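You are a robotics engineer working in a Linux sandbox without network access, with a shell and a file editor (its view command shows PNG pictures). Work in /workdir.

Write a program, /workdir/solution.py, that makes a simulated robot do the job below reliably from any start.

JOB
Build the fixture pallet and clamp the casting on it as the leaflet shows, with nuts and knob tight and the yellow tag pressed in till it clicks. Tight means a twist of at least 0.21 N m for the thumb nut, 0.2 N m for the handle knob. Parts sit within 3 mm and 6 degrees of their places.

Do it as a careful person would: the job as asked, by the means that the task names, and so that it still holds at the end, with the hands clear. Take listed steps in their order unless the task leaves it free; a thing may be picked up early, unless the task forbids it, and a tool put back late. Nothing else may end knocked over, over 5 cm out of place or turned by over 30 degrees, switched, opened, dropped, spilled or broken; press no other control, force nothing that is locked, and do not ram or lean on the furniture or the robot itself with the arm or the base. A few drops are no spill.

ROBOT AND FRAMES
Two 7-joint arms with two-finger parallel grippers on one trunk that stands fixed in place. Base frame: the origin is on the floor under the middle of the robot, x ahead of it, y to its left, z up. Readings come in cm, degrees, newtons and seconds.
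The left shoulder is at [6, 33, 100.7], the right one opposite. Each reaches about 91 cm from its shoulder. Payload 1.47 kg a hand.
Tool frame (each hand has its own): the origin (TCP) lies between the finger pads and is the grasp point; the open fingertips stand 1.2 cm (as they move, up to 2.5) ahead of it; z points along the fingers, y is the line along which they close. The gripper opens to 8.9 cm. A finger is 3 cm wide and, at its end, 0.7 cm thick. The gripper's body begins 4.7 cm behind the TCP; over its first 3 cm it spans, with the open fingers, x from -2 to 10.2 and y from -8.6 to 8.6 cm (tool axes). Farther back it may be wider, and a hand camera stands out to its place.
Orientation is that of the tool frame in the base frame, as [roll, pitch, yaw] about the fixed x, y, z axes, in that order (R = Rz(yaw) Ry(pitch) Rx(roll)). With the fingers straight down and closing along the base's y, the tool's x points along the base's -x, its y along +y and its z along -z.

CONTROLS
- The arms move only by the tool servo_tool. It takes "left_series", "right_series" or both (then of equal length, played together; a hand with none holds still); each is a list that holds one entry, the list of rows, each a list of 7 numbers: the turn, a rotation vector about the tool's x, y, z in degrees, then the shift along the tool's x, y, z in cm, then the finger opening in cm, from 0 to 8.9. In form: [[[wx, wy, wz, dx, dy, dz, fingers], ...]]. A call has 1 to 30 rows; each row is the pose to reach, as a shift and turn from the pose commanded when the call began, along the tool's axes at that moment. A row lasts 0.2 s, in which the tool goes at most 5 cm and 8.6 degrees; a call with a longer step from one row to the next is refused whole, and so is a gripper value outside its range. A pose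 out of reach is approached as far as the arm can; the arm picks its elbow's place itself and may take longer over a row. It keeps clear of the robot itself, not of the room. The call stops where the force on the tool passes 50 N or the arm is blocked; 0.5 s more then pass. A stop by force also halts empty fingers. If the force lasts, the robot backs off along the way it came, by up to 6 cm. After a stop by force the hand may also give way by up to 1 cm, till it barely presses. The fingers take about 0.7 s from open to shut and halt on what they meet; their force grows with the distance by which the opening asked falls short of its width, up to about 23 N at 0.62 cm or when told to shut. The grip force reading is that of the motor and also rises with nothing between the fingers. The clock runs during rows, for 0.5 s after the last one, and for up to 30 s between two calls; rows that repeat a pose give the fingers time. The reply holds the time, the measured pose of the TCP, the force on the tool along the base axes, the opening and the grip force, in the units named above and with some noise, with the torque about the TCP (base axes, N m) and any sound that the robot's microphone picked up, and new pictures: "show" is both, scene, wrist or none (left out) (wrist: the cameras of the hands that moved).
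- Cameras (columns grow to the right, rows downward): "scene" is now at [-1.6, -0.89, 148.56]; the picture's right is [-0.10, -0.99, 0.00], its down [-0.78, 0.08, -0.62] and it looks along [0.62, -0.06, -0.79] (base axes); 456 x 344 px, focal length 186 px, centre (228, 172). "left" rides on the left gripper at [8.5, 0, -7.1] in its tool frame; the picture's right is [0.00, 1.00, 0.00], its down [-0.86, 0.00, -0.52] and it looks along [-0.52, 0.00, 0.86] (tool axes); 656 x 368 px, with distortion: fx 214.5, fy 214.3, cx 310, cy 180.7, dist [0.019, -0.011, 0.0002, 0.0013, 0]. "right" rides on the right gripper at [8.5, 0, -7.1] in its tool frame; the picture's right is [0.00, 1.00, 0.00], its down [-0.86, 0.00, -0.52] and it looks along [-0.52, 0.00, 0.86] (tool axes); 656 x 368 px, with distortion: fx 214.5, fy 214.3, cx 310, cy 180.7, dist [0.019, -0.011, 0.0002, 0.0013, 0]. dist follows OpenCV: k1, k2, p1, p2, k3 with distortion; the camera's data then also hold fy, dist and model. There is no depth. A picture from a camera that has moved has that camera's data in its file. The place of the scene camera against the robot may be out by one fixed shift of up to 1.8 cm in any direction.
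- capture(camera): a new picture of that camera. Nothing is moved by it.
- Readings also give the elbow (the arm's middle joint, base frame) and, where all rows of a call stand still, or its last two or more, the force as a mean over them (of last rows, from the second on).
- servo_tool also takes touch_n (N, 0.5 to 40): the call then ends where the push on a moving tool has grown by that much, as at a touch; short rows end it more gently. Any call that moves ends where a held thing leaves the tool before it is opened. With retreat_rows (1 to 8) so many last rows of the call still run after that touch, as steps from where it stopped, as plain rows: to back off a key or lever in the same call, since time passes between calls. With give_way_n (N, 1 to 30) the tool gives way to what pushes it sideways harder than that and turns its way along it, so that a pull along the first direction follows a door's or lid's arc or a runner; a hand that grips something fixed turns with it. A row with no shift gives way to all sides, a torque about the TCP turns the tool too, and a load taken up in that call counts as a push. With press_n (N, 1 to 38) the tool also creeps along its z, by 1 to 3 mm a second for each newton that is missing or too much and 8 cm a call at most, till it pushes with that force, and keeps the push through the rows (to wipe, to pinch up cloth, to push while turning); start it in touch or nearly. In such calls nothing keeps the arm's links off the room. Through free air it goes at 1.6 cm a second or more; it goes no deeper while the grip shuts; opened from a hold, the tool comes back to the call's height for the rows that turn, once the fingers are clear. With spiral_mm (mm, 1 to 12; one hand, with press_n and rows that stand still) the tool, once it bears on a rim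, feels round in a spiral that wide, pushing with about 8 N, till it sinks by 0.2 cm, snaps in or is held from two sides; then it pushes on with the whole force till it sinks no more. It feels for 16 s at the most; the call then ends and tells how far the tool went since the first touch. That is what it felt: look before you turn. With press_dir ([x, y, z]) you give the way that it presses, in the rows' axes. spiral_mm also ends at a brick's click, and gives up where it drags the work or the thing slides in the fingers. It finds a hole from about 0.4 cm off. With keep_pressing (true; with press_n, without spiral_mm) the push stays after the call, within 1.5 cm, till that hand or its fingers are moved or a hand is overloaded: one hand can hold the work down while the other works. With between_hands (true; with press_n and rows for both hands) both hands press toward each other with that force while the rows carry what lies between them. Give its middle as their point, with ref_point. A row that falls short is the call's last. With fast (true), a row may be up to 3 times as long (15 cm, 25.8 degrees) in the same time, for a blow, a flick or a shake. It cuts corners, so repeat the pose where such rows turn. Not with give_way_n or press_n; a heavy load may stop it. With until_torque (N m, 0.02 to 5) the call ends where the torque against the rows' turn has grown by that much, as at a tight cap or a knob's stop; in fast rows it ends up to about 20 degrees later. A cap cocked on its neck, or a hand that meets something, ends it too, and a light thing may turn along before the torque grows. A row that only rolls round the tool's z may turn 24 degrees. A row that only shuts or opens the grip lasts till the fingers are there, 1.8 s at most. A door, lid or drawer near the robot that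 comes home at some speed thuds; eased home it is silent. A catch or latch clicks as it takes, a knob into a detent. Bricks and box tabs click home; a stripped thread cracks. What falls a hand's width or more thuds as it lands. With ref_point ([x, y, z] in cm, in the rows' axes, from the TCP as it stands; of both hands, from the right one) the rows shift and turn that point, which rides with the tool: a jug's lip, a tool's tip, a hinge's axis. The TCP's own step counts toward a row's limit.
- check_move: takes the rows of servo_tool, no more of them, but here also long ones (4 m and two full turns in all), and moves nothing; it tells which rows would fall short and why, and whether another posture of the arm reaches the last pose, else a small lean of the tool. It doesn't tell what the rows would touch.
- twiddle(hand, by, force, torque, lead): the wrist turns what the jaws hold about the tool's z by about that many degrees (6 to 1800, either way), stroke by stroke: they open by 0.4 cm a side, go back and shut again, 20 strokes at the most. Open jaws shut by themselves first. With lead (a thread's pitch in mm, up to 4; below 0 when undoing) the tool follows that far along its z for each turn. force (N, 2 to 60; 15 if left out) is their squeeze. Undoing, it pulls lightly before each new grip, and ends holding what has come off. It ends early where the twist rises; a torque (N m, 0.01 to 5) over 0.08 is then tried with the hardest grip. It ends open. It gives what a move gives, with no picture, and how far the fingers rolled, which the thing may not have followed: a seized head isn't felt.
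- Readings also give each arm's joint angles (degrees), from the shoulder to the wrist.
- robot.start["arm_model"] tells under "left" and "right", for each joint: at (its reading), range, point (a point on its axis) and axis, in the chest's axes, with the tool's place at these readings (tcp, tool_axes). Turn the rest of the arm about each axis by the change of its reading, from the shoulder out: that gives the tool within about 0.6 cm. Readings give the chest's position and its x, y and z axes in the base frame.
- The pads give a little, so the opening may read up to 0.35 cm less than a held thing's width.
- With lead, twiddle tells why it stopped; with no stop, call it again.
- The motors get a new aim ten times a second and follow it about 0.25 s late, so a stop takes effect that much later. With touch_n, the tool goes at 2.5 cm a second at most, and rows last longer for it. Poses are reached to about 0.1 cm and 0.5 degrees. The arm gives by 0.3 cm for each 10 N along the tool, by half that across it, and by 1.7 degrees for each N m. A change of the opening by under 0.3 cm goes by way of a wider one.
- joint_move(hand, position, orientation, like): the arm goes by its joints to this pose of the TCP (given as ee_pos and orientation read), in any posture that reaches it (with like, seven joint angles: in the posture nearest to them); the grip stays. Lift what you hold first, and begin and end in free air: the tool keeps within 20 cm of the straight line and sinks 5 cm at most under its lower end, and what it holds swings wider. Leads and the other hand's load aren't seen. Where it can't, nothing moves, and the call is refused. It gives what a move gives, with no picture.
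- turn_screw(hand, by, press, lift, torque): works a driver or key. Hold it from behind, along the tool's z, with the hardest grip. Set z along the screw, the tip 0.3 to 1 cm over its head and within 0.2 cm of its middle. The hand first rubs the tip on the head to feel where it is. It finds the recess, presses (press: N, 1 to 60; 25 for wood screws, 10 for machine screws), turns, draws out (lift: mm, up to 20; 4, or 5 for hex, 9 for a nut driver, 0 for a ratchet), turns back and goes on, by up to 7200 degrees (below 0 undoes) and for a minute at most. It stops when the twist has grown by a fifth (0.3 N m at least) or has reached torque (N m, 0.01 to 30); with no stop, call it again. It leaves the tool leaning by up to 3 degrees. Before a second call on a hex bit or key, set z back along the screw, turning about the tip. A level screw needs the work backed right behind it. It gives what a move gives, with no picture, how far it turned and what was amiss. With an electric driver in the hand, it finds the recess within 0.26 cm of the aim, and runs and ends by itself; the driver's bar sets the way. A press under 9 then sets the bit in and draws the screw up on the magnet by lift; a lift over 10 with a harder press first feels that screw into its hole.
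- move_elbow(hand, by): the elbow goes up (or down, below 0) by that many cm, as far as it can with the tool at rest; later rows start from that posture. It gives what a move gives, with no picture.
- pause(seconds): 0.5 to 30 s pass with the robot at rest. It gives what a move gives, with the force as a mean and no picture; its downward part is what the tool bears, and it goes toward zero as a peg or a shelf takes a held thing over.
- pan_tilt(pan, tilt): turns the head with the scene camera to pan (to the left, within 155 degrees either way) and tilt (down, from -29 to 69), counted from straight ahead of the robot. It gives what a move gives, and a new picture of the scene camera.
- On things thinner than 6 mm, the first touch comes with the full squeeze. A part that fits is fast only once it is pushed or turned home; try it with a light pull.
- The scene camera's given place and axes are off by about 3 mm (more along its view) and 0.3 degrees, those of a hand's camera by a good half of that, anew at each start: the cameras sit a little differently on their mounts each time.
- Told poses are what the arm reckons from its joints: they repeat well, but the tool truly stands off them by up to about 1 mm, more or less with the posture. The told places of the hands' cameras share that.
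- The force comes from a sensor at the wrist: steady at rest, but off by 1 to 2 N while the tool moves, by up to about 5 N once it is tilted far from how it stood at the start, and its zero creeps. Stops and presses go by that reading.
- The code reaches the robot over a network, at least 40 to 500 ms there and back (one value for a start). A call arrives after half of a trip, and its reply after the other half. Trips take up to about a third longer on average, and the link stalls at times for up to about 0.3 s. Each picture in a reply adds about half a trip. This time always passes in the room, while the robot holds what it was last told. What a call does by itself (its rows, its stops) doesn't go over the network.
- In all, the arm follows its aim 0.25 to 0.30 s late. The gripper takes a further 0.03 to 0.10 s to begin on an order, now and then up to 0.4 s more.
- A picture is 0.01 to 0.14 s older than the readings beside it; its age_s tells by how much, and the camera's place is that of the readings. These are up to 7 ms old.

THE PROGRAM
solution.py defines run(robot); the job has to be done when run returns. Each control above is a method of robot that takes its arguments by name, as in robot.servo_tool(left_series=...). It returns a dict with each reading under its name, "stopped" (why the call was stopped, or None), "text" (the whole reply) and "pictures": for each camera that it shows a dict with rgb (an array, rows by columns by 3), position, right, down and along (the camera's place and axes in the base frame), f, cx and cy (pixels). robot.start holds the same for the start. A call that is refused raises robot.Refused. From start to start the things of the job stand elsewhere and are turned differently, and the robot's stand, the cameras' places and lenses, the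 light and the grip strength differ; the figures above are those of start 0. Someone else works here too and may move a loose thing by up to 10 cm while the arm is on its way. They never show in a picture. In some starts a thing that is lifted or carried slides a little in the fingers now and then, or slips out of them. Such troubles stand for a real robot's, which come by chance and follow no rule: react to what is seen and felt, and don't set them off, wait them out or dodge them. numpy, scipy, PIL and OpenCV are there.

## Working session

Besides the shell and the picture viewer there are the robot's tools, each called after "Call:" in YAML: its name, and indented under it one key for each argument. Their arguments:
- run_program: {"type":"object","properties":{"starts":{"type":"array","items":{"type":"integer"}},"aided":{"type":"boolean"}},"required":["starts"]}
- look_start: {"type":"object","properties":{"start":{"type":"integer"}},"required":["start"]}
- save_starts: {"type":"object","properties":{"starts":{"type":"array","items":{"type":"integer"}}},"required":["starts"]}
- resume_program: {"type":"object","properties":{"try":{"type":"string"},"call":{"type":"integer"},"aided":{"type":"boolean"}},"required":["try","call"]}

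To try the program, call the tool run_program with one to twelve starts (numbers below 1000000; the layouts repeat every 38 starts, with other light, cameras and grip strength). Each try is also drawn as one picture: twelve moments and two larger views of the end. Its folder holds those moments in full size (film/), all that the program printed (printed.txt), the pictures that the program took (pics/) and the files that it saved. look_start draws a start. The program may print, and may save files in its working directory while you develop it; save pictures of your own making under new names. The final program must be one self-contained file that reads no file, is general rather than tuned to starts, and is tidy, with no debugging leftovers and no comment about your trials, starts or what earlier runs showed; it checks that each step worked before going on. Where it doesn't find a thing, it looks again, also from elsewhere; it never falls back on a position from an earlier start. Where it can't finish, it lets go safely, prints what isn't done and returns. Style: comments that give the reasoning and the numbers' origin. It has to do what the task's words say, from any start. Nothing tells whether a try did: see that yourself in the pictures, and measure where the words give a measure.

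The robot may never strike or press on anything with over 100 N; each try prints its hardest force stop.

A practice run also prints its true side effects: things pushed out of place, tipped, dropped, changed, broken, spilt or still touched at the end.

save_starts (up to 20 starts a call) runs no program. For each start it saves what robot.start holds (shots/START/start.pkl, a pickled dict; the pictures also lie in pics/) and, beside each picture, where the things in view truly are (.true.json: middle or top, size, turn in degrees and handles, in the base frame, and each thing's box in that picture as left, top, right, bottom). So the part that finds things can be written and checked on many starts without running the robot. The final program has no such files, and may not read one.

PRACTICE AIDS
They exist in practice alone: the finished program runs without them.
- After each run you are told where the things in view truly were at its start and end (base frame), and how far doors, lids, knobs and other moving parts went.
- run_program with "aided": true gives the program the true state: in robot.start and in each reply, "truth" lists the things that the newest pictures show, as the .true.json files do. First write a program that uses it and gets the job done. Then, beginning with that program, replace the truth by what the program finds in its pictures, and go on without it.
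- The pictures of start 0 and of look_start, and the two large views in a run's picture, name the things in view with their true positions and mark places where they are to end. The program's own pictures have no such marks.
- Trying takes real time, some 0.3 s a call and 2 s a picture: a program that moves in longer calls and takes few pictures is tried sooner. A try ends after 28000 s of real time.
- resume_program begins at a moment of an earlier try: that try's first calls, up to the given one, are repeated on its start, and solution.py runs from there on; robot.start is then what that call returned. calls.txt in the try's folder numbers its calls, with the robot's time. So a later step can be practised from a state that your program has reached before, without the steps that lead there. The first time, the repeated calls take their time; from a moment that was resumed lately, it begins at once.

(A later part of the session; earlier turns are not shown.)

Call:
run_program:
  starts: [100,101,102,103]
  aided: false

```text
start 100: the program ran to its end; ended at 1502 s after 668 calls; force stops 0; side effects: none; picture: runs/027_start100/film.png
truly, at the start (base frame, cm): rest post middle [68.9, -17.8, 77.3], turned -12.0 degrees; rest post middle [37.9, 0.5, 75.1], turned 176.0 degrees; rest post middle [49.7, -43.1, 77.3], turned -151.0 degrees; rest post middle [44.2, -41.2, 77.3], turned 28.0 degrees; centre pillar middle [61.9, -1.2, 75.7], turned 4.0 degrees; locating spigot middle [37.6, 25.7, 75.5], turned 94.0 degrees; datum ball middle [66.2, -24.6, 76.7], turned 1.0 degrees; handle block middle [37.6, 38.8, 75.1], turned -104.0 degrees; casting middle [60.8, 46.5, 75.7], turned 175.0 degrees; clamp sleeve middle [58.0, -21.6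, 80.1], turned -92.0 degrees; clamp finger middle [39.5, -11.9, 76.1], turned -89.0 degrees; clamp washer middle [34.6, -21.0, 76.6], turned -92.0 degrees; clamp sleeve middle [57.9, -28.6, 80.1], turned -92.0 degrees; clamp finger middle [52.3, -29.7, 76.1], turned 85.0 degrees; clamp washer middle [34.4, -28.0, 76.6], turned -92.0 degrees; thumb nut middle [48.5, -6.6, 76.4], turned -70.0 degrees
truly, at the end (base frame, cm): rest post middle [45.6, 7.1, 79.4], turned -4.0 degrees; rest post middle [60.4, 15.1, 79.4], turned 148.0 degrees; rest post middle [45.6, 15.0, 79.4], turned -150.0 degrees; locating spigot middle [53.0, 11.1, 83.2], turned -129.0 degrees; handle block middle [37.8, 11.0, 77.9], turned 90.0 degrees; casting middle [53.0, 11.1, 84.4], turned 162.0 degrees; clamp sleeve middle [62.6, 18.7, 81.7], turned 58.0 degrees; clamp finger middle [61.5, 17.9, 86.6], turned -142.0 degrees; clamp washer middle [62.5, 18.6, 87.3], turned 132.0 degrees; clamp sleeve middle [43.5, 3.4, 81.7], turned -2.0 degrees; clamp finger middle [44.4, 4.2, 86.6], turned 39.0 degrees; thumb nut middle [53.0, 11.0, 85.5], turned 118.0 degrees; thumb nut middle [62.5, 18.6, 88.4], turned -83.0 degrees; thumb nut middle [43.4, 3.4, 88.4], turned 83.0 degrees; handle knob middle [37.8, 11.0, 80.5], turned 37.0 degrees; data tag middle [42.6, 17.2, 77.3], turned -99.0 degrees
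locating spigot: the fingers did not close well on the locating spigot

start 101: the program ran to its end; ended at 1440 s after 610 calls; force stops 0; side effects: none; picture: runs/027_start101/film.png
truly, at the start (base frame, cm): rest post middle [87.4, -32.1, 77.3], turned 69.0 degrees; rest post middle [63.0, -50.5, 77.3], turned -156.0 degrees; rest post middle [45.9, -47.2, 77.3], turned 90.0 degrees; rest post middle [78.4, -27.8, 77.3], turned 48.0 degrees; centre pillar middle [55.4, -15.5, 77.9], turned 50.0 degrees; locating spigot middle [44.2, 25.4, 75.5], turned 51.0 degrees; datum ball middle [47.4, -11.4, 76.7], turned 10.0 degrees; handle block middle [57.8, 50.9, 75.1], turned -131.0 degrees; casting middle [63.8, 27.3, 75.7], turned -9.0 degrees; clamp sleeve middle [71.0, -32.0, 80.1], turned -90.0 degrees; clamp finger middle [41.9, -28.2, 74.5], turned 80.0 degrees; clamp washer middle [47.5, -32.0, 76.6], turned -90.0 degrees; clamp sleeve middle [71.0, -39.0, 80.1], turned -90.0 degrees; clamp finger middle [70.7, -26.3, 76.1], turned 102.0 degrees; clamp washer middle [47.5, -39.0, 76.6], turned -90.0 degrees; thumb nut middle [70.4, -12.7, 74.8], turned -67.0 degrees
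truly, at the end (base frame, cm): rest post middle [55.6, -3.0, 79.4], turned -6.0 degrees; rest post middle [70.4, 5.1, 79.4], turned -21.0 degrees; rest post middle [55.5, 5.0, 79.4], turned 169.0 degrees; locating spigot middle [63.0, 1.0, 83.2], turned -119.0 degrees; handle block middle [47.8, 1.0, 77.9], turned 90.0 degrees; casting middle [63.0, 1.1, 84.4], turned 18.0 degrees; clamp sleeve middle [53.5, -6.6, 81.7], turned -122.0 degrees; clamp finger middle [54.4, -5.9, 86.6], turned 38.0 degrees; clamp washer middle [72.5, 8.6, 87.3], turned 14.0 degrees; clamp sleeve middle [72.5, 8.7, 81.7], turned -89.0 degrees; clamp finger middle [71.5, 7.9, 86.6], turned -141.0 degrees; clamp washer middle [53.4, -6.7, 87.3], turned 150.0 degrees; thumb nut middle [53.5, -6.6, 88.4], turned 105.0 degrees; thumb nut middle [72.5, 8.7, 88.4], turned -44.0 degrees; thumb nut middle [63.0, 1.0, 85.5], turned 54.0 degrees; handle knob middle [47.8, 1.0, 80.5], turned -127.0 degrees
rest post: the rest post is not on its seat
rest post: the rest post slipped from the fingers

start 102: the program ran to its end; ended at 1789 s after 755 calls; force stops 0; side effects: none; picture: runs/027_start102/film.png
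truly, at the start (base frame, cm): rest post middle [83.6, -24.8, 77.3], turned -92.0 degrees; rest post middle [74.9, -43.0, 77.3], turned 100.0 degrees; rest post middle [91.6, -18.2, 77.3], turned 176.0 degrees; rest post middle [69.4, -42.8, 77.3], turned -95.0 degrees; centre pillar middle [64.6, -7.8, 76.3], turned 78.0 degrees; locating spigot middle [52.0, 30.1, 75.5], turned 25.0 degrees; datum ball middle [84.6, -0.3, 76.7], turned -48.0 degrees; handle block middle [66.2, 21.2, 75.1], turned -22.0 degrees; casting middle [72.3, 39.2, 75.7], turned -172.0 degrees; clamp sleeve middle [76.0, -27.0, 80.1], turned -90.0 degrees; clamp finger middle [45.9, 2.0, 74.5], turned -95.0 degrees; clamp washer middle [52.5, -27.0, 76.6], turned -90.0 degrees; clamp sleeve middle [76.0, -34.0, 80.1], turned -90.0 degrees; clamp finger middle [45.1, -19.3, 74.5], turned -1.0 degrees; clamp washer middle [52.5, -34.0, 76.6], turned -90.0 degrees; thumb nut middle [46.3, -31.9, 74.8], turned 170.0 degrees
truly, at the end (base frame, cm): rest post middle [60.6, 10.0, 79.4], turned -137.0 degrees; rest post middle [60.6, 2.0, 79.4], turned 161.0 degrees; rest post middle [75.3, 10.0, 79.4], turned -140.0 degrees; locating spigot middle [68.0, 6.1, 83.2], turned -141.0 degrees; handle block middle [52.8, 6.0, 77.9], turned -90.0 degrees; casting middle [68.0, 6.1, 84.4], turned 125.0 degrees; clamp sleeve middle [58.5, -1.6, 81.7], turned 0.0 degrees; clamp finger middle [76.6, 12.9, 86.6], turned -141.0 degrees; clamp washer middle [77.5, 13.7, 87.3], turned -120.0 degrees; clamp sleeve middle [77.5, 13.7, 81.7], turned 135.0 degrees; clamp finger middle [59.4, -0.8, 86.6], turned 39.0 degrees; clamp washer middle [58.4, -1.6, 87.4], turned 170.0 degrees; thumb nut middle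 [77.5, 13.7, 88.4], turned -168.0 degrees; thumb nut middle [68.0, 6.0, 85.5], turned 70.0 degrees; handle knob middle [52.8, 6.0, 80.5], turned 142.0 degrees; data tag middle [57.6, 12.2, 77.3], turned -154.0 degrees
thumb nut: the thumb nut slipped from the fingers
thumb nut: zero-size array to reduction operation minimum which has no identity
thumb nut: no thumb nut is to be seen
thumb nut: no thumb nut is to be seen
thumb nut: no thumb nut is to be seen
thumb nut: no thumb nut is to be seen
thumb nut: no thumb nut is to be seen
Stopped: the thumb nut could not be fitted. Not done: thumb nut

start 103: the program ran to its end; ended at 1417 s after 527 calls; force stops 0; side effects: none; picture: runs/027_start103/film.png
truly, at the start (base frame, cm): rest post middle [31.8, -11.0, 77.3], turned -112.0 degrees; rest post middle [57.4, -12.0, 77.3], turned -87.0 degrees; rest post middle [43.9, -48.3, 77.3], turned 59.0 degrees; rest post middle [32.0, -22.4, 77.3], turned -27.0 degrees; centre pillar middle [39.9, -16.2, 77.9], turned -74.0 degrees; locating spigot middle [36.8, 16.7, 75.5], turned -172.0 degrees; datum ball middle [63.4, -11.4, 76.7], turned 93.0 degrees; handle block middle [36.0, 38.8, 75.1], turned -47.0 degrees; casting middle [55.9, 30.4, 75.7], turned 12.0 degrees; clamp sleeve middle [61.0, -32.0, 80.1], turned -90.0 degrees; clamp finger middle [31.4, -46.2, 74.5], turned -147.0 degrees; clamp washer middle [37.5, -32.0, 76.6], turned -90.0 degrees; clamp sleeve middle [61.0, -39.0, 80.1], turned -90.0 degrees; clamp finger middle [64.3, -45.2, 74.5], turned 28.0 degrees; clamp washer middle [37.5, -39.0, 76.6], turned -90.0 degrees; thumb nut middle [52.1, -12.5, 74.8], turned 17.0 degrees
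truly, at the end (base frame, cm): rest post middle [60.4, -3.0, 79.4], turned -92.0 degrees; rest post middle [45.6, -3.0, 79.4], turned 62.0 degrees; centre pillar middle [53.0, 1.1, 79.5], turned -105.0 degrees; locating spigot middle [53.0, 1.0, 83.2], turned 173.0 degrees; datum ball middle [63.6, -5.6, 78.8], turned 94.0 degrees; handle block middle [37.8, 1.0, 77.9], turned -90.0 degrees; casting middle [53.0, 1.1, 84.4], turned -18.0 degrees; clamp sleeve middle [43.4, -6.6, 81.7], turned -75.0 degrees; clamp finger middle [44.3, -5.8, 86.6], turned 39.0 degrees; clamp washer middle [43.4, -6.5, 87.3], turned 134.0 degrees; clamp sleeve middle [62.5, 8.6, 81.7], turned -75.0 degrees; clamp finger middle [61.6, 7.9, 86.6], turned -142.0 degrees; clamp washer middle [62.5, 8.6, 87.4], turned -168.0 degrees; thumb nut middle [53.0, 1.0, 85.5], turned -156.0 degrees; thumb nut middle [43.4, -6.6, 88.4], turned 117.0 degrees; thumb nut middle [62.5, 8.6, 88.4], turned 158.0 degrees
tag: the fingers did not close well on the tag
```

```bash
cd /workdir; ls runs/027_start102 runs/027_start102/film; ls runs/027_start102/pics | tail -130 | tr '\n' ' '; grep -n -i "thud\|left the\|slip\|sound" runs/027_start102/calls.txt | cut -c1-260 | tail; head -3 runs/027_start102/calls.txt | cut -c1-300; sed -n 585,680p runs/027_start102/calls.txt | cut -c1-200
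```

```text
runs/027_start102:
calls.txt
film
film.png
pics
printed.txt
solution.py

runs/027_start102/film:
00_0s.png
01_63s.png
02_103s.png
03_178s.png
04_286s.png
05_456s.png
06_623s.png
07_853s.png
08_1062s.png
09_1307s.png
10_1528s.png
11_1789s.png
763_right.json 763_right.png 764_left.json 764_left.png 764_right.json 764_right.png 765_left.json 765_left.png 765_right.json 765_right.png 766_left.json 766_left.png 766_right.json 766_right.png 767_left.json 767_left.png 767_right.json 767_right.png 768_left.json 768_left.png 768_right.json 768_right.png 776_left.json 776_left.png 776_right.json 776_right.png 777_left.json 777_left.png 777_right.json 777_right.png 778_left.json 778_left.png 778_right.json 778_right.png 779_left.json 779_left.png 779_right.json 779_right.png 780_left.json 780_left.png 780_right.json 780_right.png 781_left.json 781_left.png 781_right.json 781_right.png 782_left.json 782_left.png 782_right.json 782_right.png 783_left.json 783_left.png 783_right.json 783_right.png 784_left.json 784_left.png 784_right.json 784_right.png 792_left.json 792_left.png 792_right.json 792_right.png 793_left.json 793_left.png 793_right.json 793_right.png 794_left.json 794_left.png 794_right.json 794_right.png 795_left.json 795_left.png 795_right.json 795_right.png 796_left.json 796_left.png 796_right.json 796_right.png 797_left.json 797_left.png 797_right.json 797_right.png 798_left.json 798_left.png 798_right.json 798_right.png 799_left.json 799_left.png 799_right.json 799_right.png 800_left.json 800_left.png 800_right.json 800_right.png 807_left.json 807_left.png 807_right.json 807_right.png 808_left.json 808_left.png 808_right.json 808_right.png 809_left.json 809_left.png 809_right.json 809_right.png 810_left.json 810_left.png 810_right.json 810_right.png 811_left.json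 811_left.png 811_right.json 811_right.png 812_left.json 812_left.png 812_right.json 812_right.png 813_left.json 813_left.png 813_right.json 813_right.png 814_left.json 814_left.png 814_right.json 814_right.png 815_left.json 815_left.png 815_right.json 815_right.png 1 5.6 s servo_tool
2 6.8 s pan_tilt
3 9.1 s servo_tool
585 1388.5 s servo_tool
586 1389.4 s servo_tool
587 1390.2 s servo_tool
588 1391.0 s servo_tool
589 1391.8 s servo_tool
590 1392.7 s servo_tool
591 1393.5 s servo_tool
592 1394.3 s servo_tool
593 1395.2 s servo_tool
594 1396.0 s servo_tool
595 1396.8 s servo_tool
596 1397.9 s servo_tool
597 1399.5 s servo_tool
598 1400.7 s servo_tool
599 1402.5 s servo_tool
600 1403.5 s servo_tool
601 1404.7 s servo_tool
602 1405.7 s servo_tool
603 1406.8 s servo_tool
604 1407.6 s servo_tool
605 1408.4 s servo_tool
606 1409.3 s servo_tool
607 1410.1 s servo_tool
608 1411.1 s servo_tool
609 1411.9 s servo_tool
610 1412.7 s servo_tool
611 1413.8 s servo_tool
612 1414.6 s servo_tool
613 1415.4 s servo_tool
614 1416.2 s servo_tool
615 1417.1 s servo_tool
616 1417.9 s servo_tool
617 1418.9 s servo_tool
618 1420.7 s servo_tool
619 1421.7 s servo_tool
620 1423.2 s servo_tool
621 1424.3 s servo_tool
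622 1425.4 s servo_tool
623 1426.5 s servo_tool
624 1427.5 s servo_tool
625 1428.3 s servo_tool
626 1429.2 s servo_tool
627 1430.2 s servo_tool
628 1431.0 s servo_tool
629 1431.8 s servo_tool
630 1432.7 s servo_tool
631 1433.5 s servo_tool
632 1434.3 s servo_tool
633 1435.2 s servo_tool
634 1436.0 s servo_tool
635 1436.9 s servo_tool
636 1437.8 s servo_tool
637 1438.6 s servo_tool
638 1439.6 s servo_tool
639 1440.9 s servo_tool
640 1442.3 s servo_tool
641 1447.0 s servo_tool
642 1450.5 s servo_tool
643 1454.1 s servo_tool
644 1455.9 s servo_tool
645 1457.1 s servo_tool
646 1458.4 s servo_tool
647 1463.0 s servo_tool
648 1463.9 s servo_tool
649 1464.8 s servo_tool
650 1465.6 s servo_tool
651 1467.1 s servo_tool
652 1469.8 s servo_tool
653 1475.7 s servo_tool
654 1478.6 s servo_tool
655 1482.9 s servo_tool
656 1484.7 s servo_tool
657 1488.6 s servo_tool
658 1490.9 s servo_tool
659 1492.9 s servo_tool
660 1495.3 s servo_tool
661 1497.5 s servo_tool
662 1501.2 s servo_tool
663 1506.4 s servo_tool
664 1509.0 s servo_tool
665 1512.0 s servo_tool
666 1517.2 s servo_tool
667 1522.6 s servo_tool
668 1523.4 s servo_tool
669 1524.3 s servo_tool
670 1525.1 s servo_tool
671 1528.0 s servo_tool
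672 1532.7 s servo_tool
673 1534.8 s servo_tool
674 1536.7 s servo_tool
675 1539.1 s servo_tool
676 1541.3 s servo_tool
677 1545.1 s servo_tool
678 1550.3 s servo_tool
679 1552.8 s servo_tool
680 1555.8 s servo_tool
```

View /workdir/runs/027_start102/film.png

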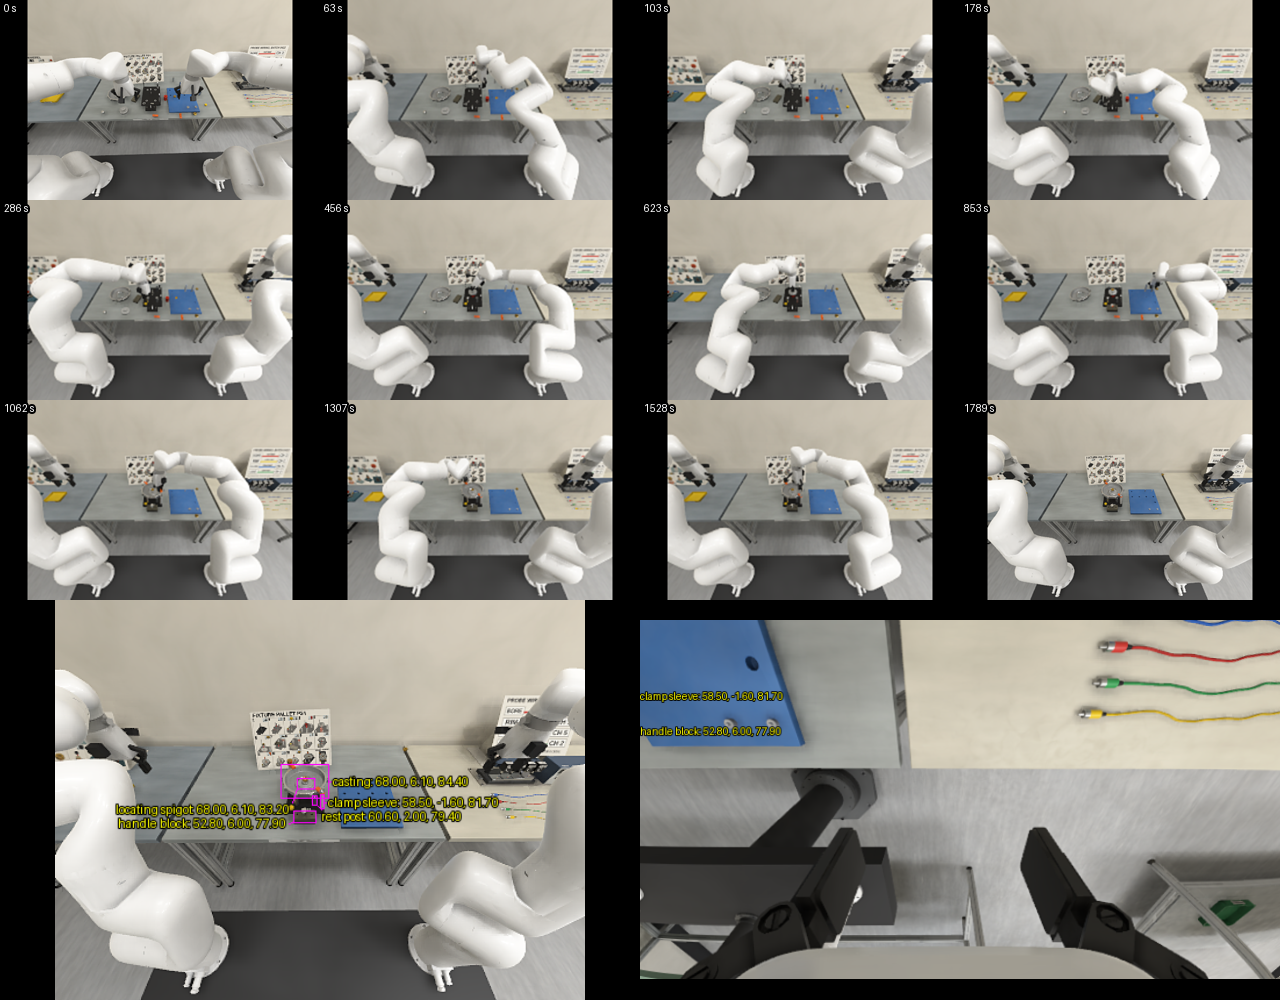

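```bash
cd /workdir; sed -n 36,440p src/8_job.py | grep -v "# dev$"
```

```text
class Job:
    def __init__(self, robot):
        self.robot, self.world, self.sounds = robot, None, []
        self.arms = {side: Arm(robot, side, self.sounds) for side in SIDES}
        self.at_seat = None     # the part that has been brought to the present step's seat

    # ---------------------------------------------------------------- getting about

    def obstacles(self, *without):
        return Obstacles(self.world.heights(without))

    def lifts(self, arm, tools):
        """A part is carried low, since it bounces and rolls far if it falls from high; unless another one is missing."""
        if not arm.held:
            return self.obstacles().lifts(tools, arm.opening)
        missing = sum(thing.pose is None for thing in self.world.things) > 1
        load = apply(arm.hold, arm.held.shape.surface[::3])
        return self.obstacles().lifts(tools, arm.opening, load, 9 if missing else 2)

    def above(self, arm, tool):
        """The pose over tool from which the hand, with what it holds, can travel freely."""
        return raised(tool, self.lifts(arm, tool[None])[0])

    def travel(self, arm, goal, **options):
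        """Takes a hand up, across and down to goal, once the other hand is out of the way."""
        for other in self.arms.values():
            if other is not arm and difference(other.at, PARKED[other.side])[0] > 3:
                self.park(other)
        if not arm.held and max(abs(arm.joints[[0, 2]])) > 95 and difference(arm.at, goal)[0] > 10:
            self.park(arm)
        self.fly(arm, goal, **options)
        if difference(arm.at, goal)[0] > 1:     # a joint has got to its end
            self.park(arm)
            self.fly(arm, goal, **options)

    def fly(self, arm, goal, **options):
        way = arm.way_to(goal)
        if arm.held:
            way[1:-1, 2, 3] = way[[0, -1], 2, 3].min()
        need = way[:, 2, 3] + self.lifts(arm, way)
        # The way climbs gently and has a single crest, so that cutting its corners costs no clearance.
        along = np.linalg.norm(way[:, :2, 3] - way[0, :2, 3], axis=1)
        need = (need - (1.2 if arm.held else 0.6) * abs(along[:, None] - along)).max(1)
        way[:, 2, 3] = np.minimum(np.maximum.accumulate(need), np.maximum.accumulate(need[::-1])[::-1])
        pace, swing = (1, 8) if not arm.held else (0.55, 4.5) if arm.held.shape is CASTING else (0.65, 8)
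        legs = [paced(leg, step * pace, swing)
                for leg, step in (([arm.at, way[0]], 3), (way, 4.5), ([way[-1], goal], 2.5))]
        arm.aim = arm.at
        # The last pose is held for a row: a picture is older than its readings.
        if follow({arm: np.concatenate(legs + [[goal]])}, **options)['stopped']:
            self.still_held(arm)
            raise Mishap(f'the {arm.side} hand was stopped on its way')

    def withdraw(self, arm):
        """Straight up into free air."""
        arm.line(self.above(arm, arm.aim))

    def park(self, arm):
        self.fly(arm, PARKED[arm.side])
        arm.relax()

    # ---------------------------------------------------------------- looking

    def sweep(self, pallet):
        """Both cameras' pictures of the whole table, from 29 cm above it."""
        views = {side: [] for side in SIDES}
        for stations in zip(*SURVEY.values()):
            paths = {}
            for (side, arm), (x, y, lean, roll) in zip(self.arms.items(), stations):
                eye = np.r_[pallet[:2, 3] + (x, y), 103]
                axes = reaching(side, eye, lean, roll)
                goals = pose(eye - axes @ CAMERA - np.outer(np.arange(30), unit((eye - SHOULDERS[side]) * (1, 1, 0))),
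                             axes)
                goal = goals[np.argmax(posture(side, goals)[0] < 62)]       # drawn in till it is within reach
                arm.aim, paths[arm] = arm.at, np.concatenate([paced(arm.way_to(goal)), [goal]])
            follow(paths, show='wrist')
            for side, arm in self.arms.items():
                views[side].append(arm.view())
        return views

    def survey(self):
        """Finds the pallet, the cameras' true mounts, the rack, the leaflet and the parts."""
        follow({arm: paced(arm.way_to(PARKED[side])) for side, arm in self.arms.items()})
        for pan in (0, 12, -12):
            scene = View(self.robot.pan_tilt(pan=pan, tilt=48)['pictures']['scene'])
            rough = rough_pallet(scene)
            if rough is not None:
                views = self.sweep(rough)
                pallet, errors, sightings = calibrate(views, rough)
                if sightings >= 6:
                    break
        else:
            raise Mishap('the pallet is not to be seen')
        scene.told[:3, 3] += pallet[:3, 3] - rough[:3, 3]
        for side, arm in self.arms.items():
            arm.mount, arm.error = views[side][0].mount, errors[side]
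            arm.read(arm.reply)
            for view in views[side]:
                view.told[:3, 3] -= arm.error
        views = views['left'] + views['right']
        self.world = World(pallet)
        self.world.find_rack(views)
        self.world.find_leaflet(views, scene)
        self.world.identify(self.world.things, views)
        self.world.remember(views)

    def survey_again(self):
        for arm in self.arms.values():
            self.park(arm)
        # Each time from a little elsewhere, in case something was hidden.
        views = sum(self.sweep(pose(RANDOM.uniform((-4, -5, 0), (0, 5, 0))) @ self.world.pallet).values(), [])
        self.world.find_rack(views)
        self.world.identify([thing for thing in self.world.loose() if thing is not self.at_seat and not thing.perched],
                            views)

    def look_at(self, place, seen=(), distance=17):
        """A picture of a place, from a side that differs from those already seen."""
        choices, obstacles = [], self.obstacles()
        lean, roll = grid((0, 20, 40), np.arange(-150, 151, 30)).T
        for side, arm in self.arms.items():
            axes = reaching(side, place, lean, roll)
            tools = pose(place - axes @ (CAMERA + distance * SIGHT), axes)
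            tools = raised(tools, obstacles.lifts(tools, OPEN))
            eyes = apply(tools, [CAMERA])[:, 0]
            far, turned = difference(tools, arm.at)
            cost = strain(side, tools, obstacles) + far / 25 + turned / 180 + np.linalg.norm(eyes - place, axis=1) / 8 \
                + np.interp(angle(eyes - place, Z), (10, 25, 35, 70), (2, 0, 0, 3))      # slanting views tell most
            cost += 4 * ramp(-np.min([angle(eyes - place, v.eye - place) for v in seen] + [np.full(len(eyes), 90)], 0),
                             -45, 0)
            sight = place + (eyes - place)[:, None] * np.linspace(0.25, 0.9, 12)[:, None]
            cost += 3 * (sight[..., 2] < obstacles.top(sight, 0.8)).any(1)
            choices.append((cost.min(), side, tools[cost.argmin()]))
        cost, side, tool = min(choices, key=lambda choice: choice[0])
        if not np.isfinite(cost):
            raise Mishap('a place is out of sight')
        self.travel(self.arms[side], tool, show='wrist')
        return self.arms[side].view()

    def seek(self, thing, place, views=()):
        """Looks for a thing that was moved or dropped near place; if it isn't there, all over the table."""
        views = [*views, self.look_at(place, views, 27)]
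        self.world.identify([thing], views, place, 16)
        for _ in range(2):      # one picture doesn't tell which way up it lies
            seen = thing.merit > 0.7 * SURE[thing.shape]
            views.append(self.look_at(thing.place if seen else place, views, 19 if seen else 27))
            self.world.identify([thing], views, place, 16)
            if seen and thing.merit > 0.75 * SURE[thing.shape]:
                return
        if thing.merit < 0.75 * SURE[thing.shape]:
            self.survey_again()

    def confirm(self, thing, view):
        """Corrects a thing's pose from a close picture; one in doubt is also seen from another side."""
        world, shape, place = self.world, thing.shape, thing.place
        world.hide([view], world.others(thing))
        T, score = world.refine(shape, thing.pose, [view], 0.25)
        stayed = np.linalg.norm(T[:3, 3] - place) < 0.7 and score > max(0.5 * thing.merit, 0.2)
        if stayed and (thing.checked or T[2, 2] > 0.999 and world.sure(Thing(shape, T, score + 0.08))):
            thing.pose, thing.checked = thing.pose if thing.leaning else T, 1
        else:
            views, before = [view, self.look_at(place, [view])], thing.checked
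            world.identify([thing], views, place, 3)
            if thing.merit > 0.55 * SURE[shape]:
                thing.checked = 1 + before * (np.linalg.norm(thing.place - place) < 0.7)
            else:
                world.blanks.append((shape, place))
                self.seek(thing, place, views)
        self.notice(view, thing)

    def notice(self, view, known):
        """Follows up other loose things that the picture no longer shows where they were."""
        world = self.world
        for thing in world.others(known):
            if thing.placed or thing.perched or thing.shape is CASTING or np.linalg.norm(view.eye - thing.place) > 28:
                continue
            world.hide([view], world.others(thing))
            if view.sees(apply(thing.pose, thing.shape.surface[::5])).all() and \
                    world.refine(thing.shape, thing.pose, [view], 0.2)[1] < 0.3 * thing.merit:
                found = world.search(thing.shape, [view], world.others(thing), thing.place, 12, count=1)
                if found and found[0].merit > 0.9 * SURE[thing.shape]:
                    thing.pose, thing.merit, thing.leaning, thing.checked = found[0].pose, found[0].merit, False, 0

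    def check_hold(self, arm, view):
        """Notices if the part has slid down or swung between the pads.

        The pose that it was gripped in is known better than one picture can tell, so only a clear change counts.
        """
        shape, start = arm.held.shape, arm.at @ arm.hold
        level = unit(np.cross(arm.at[:3, 1], Z))
        axes = np.transpose([level, arm.at[:3, 1], np.cross(level, arm.at[:3, 1])])
        to_beat = max(fit(shape, start, [view], (0.06, 0.04, 0.08, 0, 1.5, 0), axes, 5, held=True)[1], 0.15) + 0.2
        slide, swing = grid(span(0, min(SLIDE, 2 * shape.radius), 0.25), np.arange(-30, 31, 5)).T
        poses = pose(arm.at[:3, 3]) @ spin(axes[:, 1], swing) @ pose(-arm.at[:3, 3]) @ raised(start, -slide)
        T, score = max((fit(shape, T, [view], (0.1, 0, 0.15, 0, 3, 0), axes, 6, held=True)
                        for T in poses[np.argsort(-merit(shape, poses, [view], 1.5, held=True))[:3]]), key=lambda r: r[1])
        pixels = np.hypot(*np.subtract(view.project(shape.surface, T), view.project(shape.surface, start))[:2]).max()
        if score > to_beat and pixels > 3:
            arm.hold = inverse(arm.at) @ T

    def bush_offset(self, view, seat):
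        """The arm's error at this posture, from how the bushes near the seat appear shifted."""
        shifts, weights = [np.zeros(3)], [0.1]
        for k, u, v in sight_bushes(view, self.world.pallet, 0.4):
            bush, ray = self.world.on_pallet(BUSHES[k]), view.pose[:3, :3] @ inverse(view.K) @ (u, v, 1)
            shifts.append(view.eye + ray * (bush[2] - view.eye[2]) / ray[2] - bush)
            weights.append(1 / (1 + np.linalg.norm((bush - seat[:3, 3])[:2]) / 3))
        return np.average(shifts, 0, weights)

    # ---------------------------------------------------------------- taking and putting

    def fetch(self, planner, things):
        """Picks up the best of the things; returns the plan that it was picked up for."""
        looked = None
        for _ in range(9):
            things = [thing for thing in things if thing.pose is not None]
            if not things:
                raise Mishap(f'no {planner.shape.name} is to be seen')
            plan = planner.best(things)
            if plan.cost > LAST_RESORT:
                unsure = [thing for thing in things if not (thing.checked or thing.perched or self.world.sure(thing))]
                for thing in unsure:
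                    self.confirm(thing, self.look_at(thing.place))
                if unsure or any(map(self.move_aside, planner.in_the_way(things))) \
                        or self.nudge(planner, things, plan.cost):
                    continue
            if not np.isfinite(plan.cost):
                if self.lay_anew(planner, things):
                    continue
                for thing in things:        # it may have been seen wrongly
                    thing.checked = 0
                    self.world.blanks.append((thing.shape, thing.place))
                raise Mishap(f'there is no way to grip the {planner.shape.name}')
            arm, thing = self.arms[plan.side], plan.thing
            arm.opening = OPEN
            hover = self.above(arm, plan.grasp)
            far, turned = difference(arm.at, hover)
            # A picture from where the hand now is cancels most of the arm's and the camera's errors.
            if looked == (thing, arm) and (thing.checked or thing.perched) and far < 6 and turned < 35:
                self.pick(arm, plan)
                return plan
            self.travel(arm, hover, show='wrist')
            if not thing.perched and thing.checked < 2:
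                self.confirm(thing, arm.view())
            looked = thing, arm
            things = [thing] if thing.checked or thing.perched else self.world.loose(thing.shape)
        raise Mishap(f'the {planner.shape.name} does not hold still in the pictures')

    def move_aside(self, thing):
        """Puts a thing on a spot where it is out of the way; tells whether there was a way to."""
        planner = Planner(self.world, self.arms, thing.shape)
        possible = planner.best([thing]).cost < LAST_RESORT
        if possible:
            self.set_down(self.fetch(planner, [thing]))
        return possible

    def lay_anew(self, planner, things):
        """Takes one of the things as it lies and lets it come to rest in the open; tells whether there was a way to."""
        plan = min(map(planner.any_grip, things), key=lambda plan: plan.cost)
        if np.isfinite(plan.cost):
            arm = self.arms[plan.side]
            self.travel(arm, self.above(arm, plan.grasp))
            self.pick(arm, plan)
            self.put_aside(arm)
            self.seek(plan.thing, plan.thing.place)
        return np.isfinite(plan.cost)

    def press(self, arm, tool, force):
        """Brings the shut fingertips down on what they meet at the pose tool; without a force, just to there."""
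        arm.opening = 0
        self.travel(arm, raised(tool, 3))
        arm.settle(raised(tool, 3))
        arm.lower(tool[2, 3] - (force and 0.8 + 0.05 * force), force or 5, tool[2, 3])

    def nudge(self, planner, things, to_beat):
        """Slides one of the things into the open or pushes it over; tells whether there was a way to."""
        stuck = [thing for thing in things if planner.at_start(thing)[1].min() > LAST_RESORT]
        cost, thing, arm, tool, shift, force = min((way for thing in stuck for way in planner.nudges(thing)),
                                                   key=lambda way: way[0], default=[np.inf] * 6)
        if not cost < to_beat - HOP:
            return False
        self.press(arm, tool, force)
        options = dict(press_n=force, press_dir=(-arm.aim[2, :3]).tolist()) if force else dict(touch_n=10)
        follow({arm: paced([arm.aim, pose(shift) @ arm.aim], 0.5)}, **options)
        arm.aim = arm.at
        self.let_go(arm)
        self.seek(thing, thing.place + shift / 2)
        return True

    def clear_round(self):
        """The sleeves and the casting will stand in the fingers' way, so what lies close by the pallet is moved first."""
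        world = self.world
        coming = [Thing(step.shape, world.pallet @ step.seat) for step in STEPS if step.shape in (SLEEVE, CASTING)]
        things = world.loose(FINGER) + world.loose(WASHER) + world.loose(NUT)
        if any(thing.pose is None for thing in things):
            self.survey_again()
        for thing in things:
            if thing.pose is not None and np.linalg.norm(thing.place - world.pallet[:3, 3]) < 22:
                planner, gone = Planner(world, self.arms, thing.shape), world.loose(SLEEVE) + world.loose(CASTING)
                now, later = planner.at_start(thing)[1].min(), planner.at_start(thing, gone, coming)[1].min()
                if later > min(now + 1, 4.5):
                    self.set_down(self.fetch(planner, [thing]))

    def pick(self, arm, plan):
        thing, grasp, width = plan.thing, plan.grasp, plan.width
        # As wide as there is room for: the closing fingers then make up for an error in the part's place.
        others, openings = self.obstacles(thing), np.minimum(width + CLEARANCE * np.array([7, 4, 2]), OPEN)
        arm.opening = next((opening for opening in openings if others.admit(grasp, width, opening)), openings[-1])
        # Quickly to 1 cm over whatever stands near the fingers, and from there by feel.
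        near = raised(grasp, 1 - min(self.obstacles().room(grasp[None], hand_points(width, OPEN)[0], 1.6)[0], -1))
        over = raised(near, max(arm.at[2, 3] - near[2, 3], 0))
        arm.aim, thing.checked, thing.perched = arm.at, 0, False
        follow({arm: np.concatenate([paced([arm.at, over]), [over], paced([over, near], 2.5)])})
        arm.settle(near)
        if arm.lower(grasp[2, 3] + 0.08, 7) > 0.3:
            raise Mishap(f'the fingers met something on the way to the {thing.shape.name}')
        arm.grip(0)
        error = inverse(arm.at) @ grasp
        if not -0.4 < arm.gap + SLANT * (thing.shape is CASTING) - width < 0.3:
            self.world.blanks += [(thing.shape, thing.place)] * int(arm.gap < width - 1)
            arm.grip(min(max(width, arm.gap) + 2 * CLEARANCE, OPEN))
            raise Mishap(f'the fingers did not close well on the {thing.shape.name}')
        # The pads centre the part along the closing line and leave it as it lay in their plane.
        arm.hold = pose(error[:3, 3] * (1, 0, 1), turn(turn_of(error[:3, :3]) * Y)) @ plan.hold
        if thing.shape is CASTING:
            arm.hold = arm.hold @ inverse(SAGGING)
        arm.held, arm.width, thing.pose = thing, float(arm.gap), None
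        # Slowly at first, since it may be on a pin or in a hole.
        arm.line(raised(arm.aim, {SLEEVE: 4, CASTING: 7}.get(thing.shape, 1.5)), 1.0)

    def still_held(self, arm):
        if arm.held and abs(arm.gap - arm.width) > 0.35:
            raise Mishap(f'the {arm.held.shape.name} slipped from the fingers')

    def carry(self, arm, goal, height):
        """Brings the held part to that height over goal and sees how it sits in the fingers now."""
        self.still_held(arm)
        self.travel(arm, raised(goal, height) @ inverse(arm.hold), show='wrist')
        self.still_held(arm)
        view = arm.view()
        if arm.held.shape is not CASTING:
            self.check_hold(arm, view)
            return view
        # Its sag changes as the hand leans to level it. Its turn stays as it was gripped: few lugs show from here.
        for reach in (0.7, 0.2):
            T, score = fit(CASTING, arm.at @ arm.hold, [view], np.array([1, 1, 1, 6, 6, 0]) * reach, rounds=12)
            if score < 0.3:
                raise Mishap('the casting is not seen well in the hand')
            arm.hold = inverse(arm.at) @ T
            arm.aim = arm.at
            arm.line(raised(goal, height if reach > 0.5 else 4.5) @ inverse(arm.hold), 1.0, 2.5)
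            arm.grip(0, show='wrist')
            view = arm.view()
        arm.hold = inverse(arm.at) @ fit(CASTING, arm.at @ arm.hold, [view], (0.15, 0.15, 0.15, 1, 1, 0), rounds=10)[0]
        return view

    def let_go(self, arm, **options):
        extra, arm.held = 1.8 * SLANT if arm.held and arm.held.shape is CASTING else 0.1, None
        arm.grip(min(arm.gap + 2 * CLEARANCE + extra, OPEN))
        self.withdraw(arm)
        arm.grip(OPEN, **options)

    def poise(self, arm, goal, height):
        """Lines the held part up over goal, at least that high; returns the tool's pose with the part at goal."""
        tool = goal @ inverse(arm.hold)
        arm.settle(raised(tool, max(arm.at[2, 3] - tool[2, 3], height)))
        return tool

    def set_down(self, plan):
        """Puts the held part on a free spot, to be gripped anew."""
        arm, thing = self.arms[plan.side], plan.thing
        self.carry(arm, plan.goal, SLIDE)
        height = self.poise(arm, plan.goal, 1)[2, 3]
        arm.lower(height - 0.3, 4, height)
        thing.pose = self.world.settled(thing.shape, pose((arm.at @ arm.hold)[None, :3, 3], plan.goal[:3, :3]))[0]
        thing.leaning, thing.moved = False, True
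        self.let_go(arm)

    def insert(self, arm, step, seat):
        """Lowers the held part into its bush or onto its stud; tells whether it was felt to go all the way."""
        height = self.poise(arm, seat, step.entry + 1)[2, 3]
        # A nut gets only as far as the thread's start, 0.15 to 0.5 past the stud's tip.
        home = step.entry - 0.15 if step.screwed else 0.22
        left = arm.lower(height + step.drop, 5, height + step.entry)
        self.still_held(arm)
```

```bash
cd /workdir; sed -n 440,725p src/8_job.py | grep -v "# dev$"; ls runs/027_start102/pics/*.png | sed 's/.*\///' | awk -F_ '$1>640 && $1<764' | tr '\n' ' '; sed -n 680,700p runs/027_start102/calls.txt
```

```text
        self.still_held(arm)
        if left > home:
            guided = arm.feel_round()
            left = arm.lower(height + step.drop, 8)
            self.still_held(arm)
            if not (guided or step.screwed or left + step.drop < step.entry - 0.35):
                raise Mishap(f'the {step.shape.name} does not go in')
        return left <= home

    def snapped(self):
        return self.sounds[-1:] == ['snap']

    def click(self, tag):
        """Presses on the tag's top till it is heard to snap in. In a grip, it rather slides between the pads."""
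        for force in (12, 20, 28):
            cost, arm, tool = touching(tag.place[None] + TAG.high * Z, self.obstacles(tag), self.arms)
            if not self.snapped() and np.isfinite(cost):
                self.press(arm, tool, force)
                self.let_go(arm)
        if not self.snapped():
            raise Mishap('the tag does not click')

    # ---------------------------------------------------------------- screwing

    def start_thread(self, arm):
        """Turns the held nut with a light push till a pull shows that the thread has caught."""
        obstacles = self.obstacles()
        for _ in range(4):
            middle = (arm.at @ arm.hold)[:3, 3]
            arc = pose(middle) @ spin(Z, -np.arange(10, 201, 10)) @ pose(-middle) @ arm.aim
            free = strain(arm.side, arc, obstacles) + obstacles.cost(arc, arm.width) < LAST_RESORT
            degrees = max(10 * np.argmin(np.r_[free, False]), 50)
            arm.line(raised(arm.aim, -0.2))         # 4 N, by the arm's give
            turned, _ = arm.swivel(middle, degrees, PITCH * degrees / 360, until_torque=0.15)
            arm.line(raised(arm.aim, 0.2))
            before = arm.at[2, 3]
            arm.line(raised(arm.aim, 0.3))
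            self.still_held(arm)
            if arm.at[2, 3] - before < 0.17:
                arm.line(raised(arm.aim, -0.3))
                return
            arm.swivel(middle, -turned)
            arm.lower(arm.at[2, 3] - 1, 4, arm.at[2, 3] - 0.3)
            arm.feel_round()
            arm.line(raised(arm.aim, 0.1))
            arm.lower(arm.at[2, 3] - 1, 4, arm.at[2, 3] - 0.3)
        raise Mishap(f'the {arm.held.shape.name} does not take the thread')

    def screwing_grip(self, thing, seat):
        """The hand, its pose at the seat and the stroke that turn a nut fastest."""
        holds, _, costs = grips(thing.shape)
        poses = variants(thing.shape, seat)
        centred = np.linalg.norm(np.cross(holds[:, :3, 3] - Z * np.mean(HANDLES[thing.shape][0][2:]), holds[:, :3, 2]),
                                 axis=1) < 0.6
        table = handling(thing.shape, poses, self.obstacles(thing), 1.5, centred)
        stroke = 15 * room_to_turn(table)
        straight = (holds[:, 2, 2] < -0.999) & (abs(holds[:, 0, 3]) < 0.01)
        seconds = 360 * (0.4 / np.where(straight, 24, 8) + 4 / np.maximum(stroke, 1))       # for one turn
        far = np.array([difference(seat, arm.at)[0] for arm in self.arms.values()])
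        cost = seconds / 8 + 0.3 * table + 2 * costs + far[:, None, None] / 25
        k, p, g = np.unravel_index(cost.argmin(), cost.shape)
        if not np.isfinite(cost.min()) or stroke[k, p, g] < 30:
            raise Mishap(f'there is no room to turn the {thing.shape.name}')
        return self.arms[SIDES[k]], poses[p] @ holds[g], stroke[k, p, g]

    def pull_up(self, arm, middle, degrees):
        """Grips a seated nut anew and turns it in steps of 3 degrees; returns the twists, read at rest after each.

        It rises by 0.011 N m a degree. If the pads slip, it peaks every 30 degrees as they pass the head's corners.
        """
        idle, twists = arm.twist(middle), []        # the sensor's zero depends on how the hand leans
        arm.grip(0)
        while len(twists) < min(degrees, 39) // 3 and sum(twist > TWIST for twist in twists) < 2:
            arm.swivel(middle, 3)
            twists.append(arm.twist(middle) - idle)
        return twists

    def tighten(self, thing, seat):
        """Runs a nut down its thread, stroke by stroke, till it is tight."""
        middle, width = thing.place.copy(), HANDLES[thing.shape][0][1]
        arm, tool, degrees = self.screwing_grip(thing, pose((*middle[:2], seat[2, 3])))
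        tool_height = tool[2, 3] - seat[2, 3]       # over the nut's middle
        opening = arm.opening = width + 2 * CLEARANCE + 0.1
        over = raised(tool, middle[2] - seat[2, 3] + 2)
        self.travel(arm, over)
        arm.settle(over)
        if arm.lower(middle[2] + tool_height + 0.08, 7) > 0.3:
            raise Mishap(f'the fingers met something on the way to the {thing.shape.name}')
        arm.aim = pose((*tool[:2, 3], arm.aim[2, 3]), tool[:3, :3])
        start, twists = arm.aim, [0, 0]
        for total in range(0, 14 * 360, degrees):       # the longest thread has 10 turns
            arm.grip(0)
            if abs(arm.gap - width) > 0.35:
                raise Mishap(f'the {thing.shape.name} is not on its stud')
            if not total:       # in case the thread has yet to catch
                arm.line(raised(arm.aim, -0.15))
            turned, stopped = arm.swivel(middle, degrees, until_torque=0.12)
            arm.grip(opening)
            arm.swivel(middle, -turned)
            thing.pose = raised(thing.pose, -min(PITCH * turned / 360, thing.place[2] - seat[2, 3]))
            start[2, 3] = thing.place[2] + tool_height + 0.05
            if stopped or difference(arm.at, start)[0] > 0.25:
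                arm.settle(start)
            if stopped:
                more = self.pull_up(arm, middle, degrees)
                twists = sorted(twists + [twist for twist in more if twist > TIGHT / 2])
                # The second highest counts, as one may be noise. If the pads keep slipping, less has to do.
                if twists[-2] > np.interp(len(twists), (15, 35, 50), (TWIST, TIGHT, 0)):
                    if twists[-2] < TIGHT:
                        print(f'The pads slip on the {thing.shape.name} at {twists[-2]:.2f} N m; it may not be tight.')
                    thing.pose = seat
                    return self.let_go(arm)
                arm.grip(opening)
                arm.swivel(middle, -3 * len(more))
        arm.grip(0)     # it has not taken the thread, so it is lifted off again
        arm.held, arm.hold, thing.pose = thing, inverse(arm.at) @ thing.pose, None
        raise Mishap(f'the {thing.shape.name} does not get tight')

    # ---------------------------------------------------------------- the job

    def inspect(self, step, seat, view, felt):
        """Makes sure from pictures that the part is on its seat, or a nut on its stud; if not, it counts as loose again.

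        The pictures tell turns to 1 degree, but heights only to 0.5 cm. So if it was felt to go home, it takes more
        to doubt that.
        """
        world, shape, thing, views = self.world, step.shape, self.at_seat, [view]
        reckoned, thing.pose = thing.pose, None
        while True:
            world.hide(views, [other for other in world.others() if other.place[2] > seat[2, 3]
                               or np.linalg.norm((other.place - seat[:3, 3])[:2]) > 3])
            reach = (0.06, 0.06, 0.2, 0, 0, 0 if shape.round else 3)
            T, score = max((fit(shape, raised(seat, up), views, reach, rounds=6) for up in span(0, step.entry, 0.8)),
                           key=lambda result: result[1] - (0.15 if felt else 0.03) * (result[0][2, 3] > seat[2, 3] + 0.5))
            amiss = T[2, 3] > seat[2, 3] + 0.5 or abs(wrap(bearing(T[:3, 0]) - bearing(seat[:3, 0]), 180)) > 5
            if len(views) == 2 or felt and not amiss and score > 0.55 * SURE[shape]:
                break
            views.append(self.look_at(seat[:3, 3], views))
        self.at_seat = None
        if score > (0.8 if felt and amiss else 0.4) * SURE[shape]:
            if amiss and not step.screwed or shape is TAG and not (felt or self.snapped()):
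                thing.pose, thing.perched = T, True
                return
        elif felt:
            world.identify([thing], views, seat[:3, 3], 12)
            if thing.merit > 0.9 * SURE[shape] and np.linalg.norm((thing.place - seat[:3, 3])[:2]) > 1:
                return
        else:
            self.seek(thing, seat[:3, 3], views)
            if thing.pose is not None:
                return
        self.at_seat, thing.pose = thing, reckoned

    def bring(self, step, seat):
        """Fetches a part for the step, puts it on its seat and lets go; a nut is left with its thread caught."""
        world, planner = self.world, Planner(self.world, self.arms, step.shape, step)
        things = world.loose(step.shape)
        if all(thing.pose is None for thing in things):
            self.survey_again()
        # One that has fallen on the pallet goes first.
        things = [thing for thing in things if thing.pose is not None
                  and world.floor(thing.place) > PLATE - 1][:1] or things
        for _ in range(5):
            plan = self.fetch(planner, things)
            if plan.final:
                break
            self.set_down(plan)
            things = [plan.thing]
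        else:
            raise Mishap(f'the {step.shape.name} does not come to lie well')
        arm, thing, goal = self.arms[plan.side], plan.thing, raised(plan.goal, -step.drop)
        view = self.carry(arm, goal, 7.5 if step.shape is CASTING else step.entry + SLIDE)
        if step.shape in (POST, TAG, DATUM):
            goal = pose(self.bush_offset(view, goal)) @ goal
        self.at_seat, thing.pose = thing, None
        felt = self.insert(arm, step, goal)
        if step.screwed:
            self.start_thread(arm)
            thing.pose, arm.held = pose((*(arm.at @ arm.hold)[:2, 3], seat[2, 3] + step.entry - 0.4)), None
            arm.grip(arm.gap + 2 * CLEARANCE + 0.1)
            return
        if step.shape is TAG:
            arm.lower(arm.at[2, 3] - 1.2, 10)
        thing.pose = seat
        self.let_go(arm, show='wrist')
        self.inspect(step, seat, arm.view(), felt or step.shape is TAG)
        if not self.at_seat:
            raise Mishap(f'the {step.shape.name} is not on its seat')

    def fit_part(self, step):
        """One step of the leaflet. After a mishap at the seat it first sees how far the part got."""
        seat = self.world.pallet @ step.seat
        if self.at_seat:
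            if self.at_seat.pose is None:       # it slipped from the fingers there
                self.at_seat.pose = raised(seat, (step.entry - 0.3) * step.screwed)
            self.inspect(step, seat, self.look_at(seat[:3, 3]), False)
        if not self.at_seat:
            if step.shape in (SLEEVE, CASTING):
                self.clear_round()
            self.bring(step, seat)
        if step.screwed:
            self.tighten(self.at_seat, seat)
        if step.shape is TAG:
            self.click(self.at_seat)
        self.at_seat.placed, self.at_seat = True, None

    def free_hands(self):
        """The hands go up and put down what they hold. Returns what has to be looked for, and where."""
        doubtful = []
        for arm in self.arms.values():
            arm.aim, thing = arm.at, arm.held
            if not thing and arm.opening == 0:
                self.let_go(arm)
            self.withdraw(arm)
            if thing and arm.gap > 0.4:
                arm.width, self.at_seat = float(arm.gap), None
                self.put_aside(arm)
            if thing and thing is not self.at_seat:
                doubtful.append((thing, np.r_[arm.at[:2, 3], TABLE + 2]))
            arm.held = None
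            arm.grip(OPEN)
        return doubtful

    def put_aside(self, arm):
        """Sets the held part down in the attitude that it has, on the handiest free spot."""
        thing, now = arm.held, arm.at @ arm.hold
        spots = np.reshape(Planner(self.world, self.arms, thing.shape).spots(thing, 20)[0], (-1, 1, 3))
        goals = pose(spots, turn(np.outer(np.arange(0, 360, 30), Z)) @ now[:3, :3]).reshape(-1, 4, 4)
        goals = self.world.settled(thing.shape, goals)
        tools, obstacles = goals @ inverse(arm.hold), self.obstacles()
        cost = (strain(arm.side, tools, obstacles) + strain(arm.side, raised(tools, 12))
                + np.dot((1 / 30, 1 / 180), difference(tools, arm.at))
                + np.minimum(obstacles.cost(tools, arm.width), LAST_RESORT))
        self.set_down(Plan(0, thing, arm.side, now, 0, goals[cost.argmin()], False))

    def insist(self, step):
        for attempt in range(7):
            try:
                if attempt:
                    for thing, place in self.free_hands():
                        self.seek(thing, place)
                if attempt == 3:        # something that was moved unseen may be in the way
                    self.survey_again()
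                return self.fit_part(step)
            except Exception as mishap:     # whatever it was, the next try starts with free hands and a new look
                print(f'{step.shape.name}: {mishap}')
        raise Mishap(f'the {step.shape.name} could not be fitted')

    def leave(self):
        for _ in range(3):
                if any(arm.opening < OPEN for arm in self.arms.values()):
                    self.free_hands()
                for arm in self.arms.values():
                    self.fly(arm, PARKED[arm.side])
                return


def run(robot):
    job, left = Job(robot), list(STEPS)
    try:
        job.survey()
        while left:
            job.insist(left[0])
            left.pop(0)
    except Exception as mishap:
        print(f'Stopped: {mishap}. Not done:', ', '.join(step.shape.name for step in left))
    if job.world:
        job.leave()
700_right.png 706_right.png 711_right.png 713_right.png 714_right.png 717_left.png 717_right.png 718_left.png 718_right.png 719_left.png 719_right.png 720_left.png 720_right.png 721_left.png 721_right.png 722_left.png 722_right.png 723_left.png 723_right.png 724_left.png 724_right.png 725_left.png 725_right.png 733_left.png 733_right.png 734_left.png 734_right.png 735_left.png 735_right.png 736_left.png 736_right.png 737_left.png 737_right.png 738_left.png 738_right.png 739_left.png 739_right.png 740_left.png 740_right.png 741_left.png 741_right.png 748_left.png 748_right.png 749_left.png 749_right.png 750_left.png 750_right.png 751_left.png 751_right.png 752_left.png 752_right.png 753_left.png 753_right.png 754_left.png 754_right.png 755_left.png 755_right.png 756_left.png 756_right.png 760_left.png 760_right.png 761_left.png 761_right.png 762_left.png 762_right.png 763_left.png 763_right.png 680 1555.8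 s servo_tool
681 1561.0 s servo_tool
682 1565.1 s servo_tool
683 1566.0 s servo_tool
684 1566.8 s servo_tool
685 1567.7 s servo_tool
686 1570.8 s servo_tool
687 1575.2 s servo_tool
688 1577.3 s servo_tool
689 1579.3 s servo_tool
690 1581.7 s servo_tool
691 1583.8 s servo_tool
692 1587.6 s servo_tool
693 1592.8 s servo_tool
694 1595.4 s servo_tool
695 1598.4 s servo_tool
696 1603.5 s servo_tool
697 1609.6 s servo_tool
698 1614.0 s servo_tool
699 1616.3 s servo_tool
700 1618.2 s servo_tool
```

```bash
cd /workdir; python - <<'EOF'
import cv2, numpy as np
ims=[cv2.imread(f'runs/027_start102/film/{f}') for f in ('09_1307s.png','10_1528s.png','11_1789s.png')]
print(ims[0].shape)
h,w=ims[0].shape[:2]
out=[cv2.resize(i[int(.3*h):int(.66*h),int(.36*w):int(.76*w)],None,fx=3,fy=3,interpolation=cv2.INTER_CUBIC) for i in ims]
cv2.imwrite('/tmp/m.png',np.hstack(out)); print(np.hstack(out).shape)
EOF
```

```text
(400, 640, 3)
(432, 2304, 3)
```

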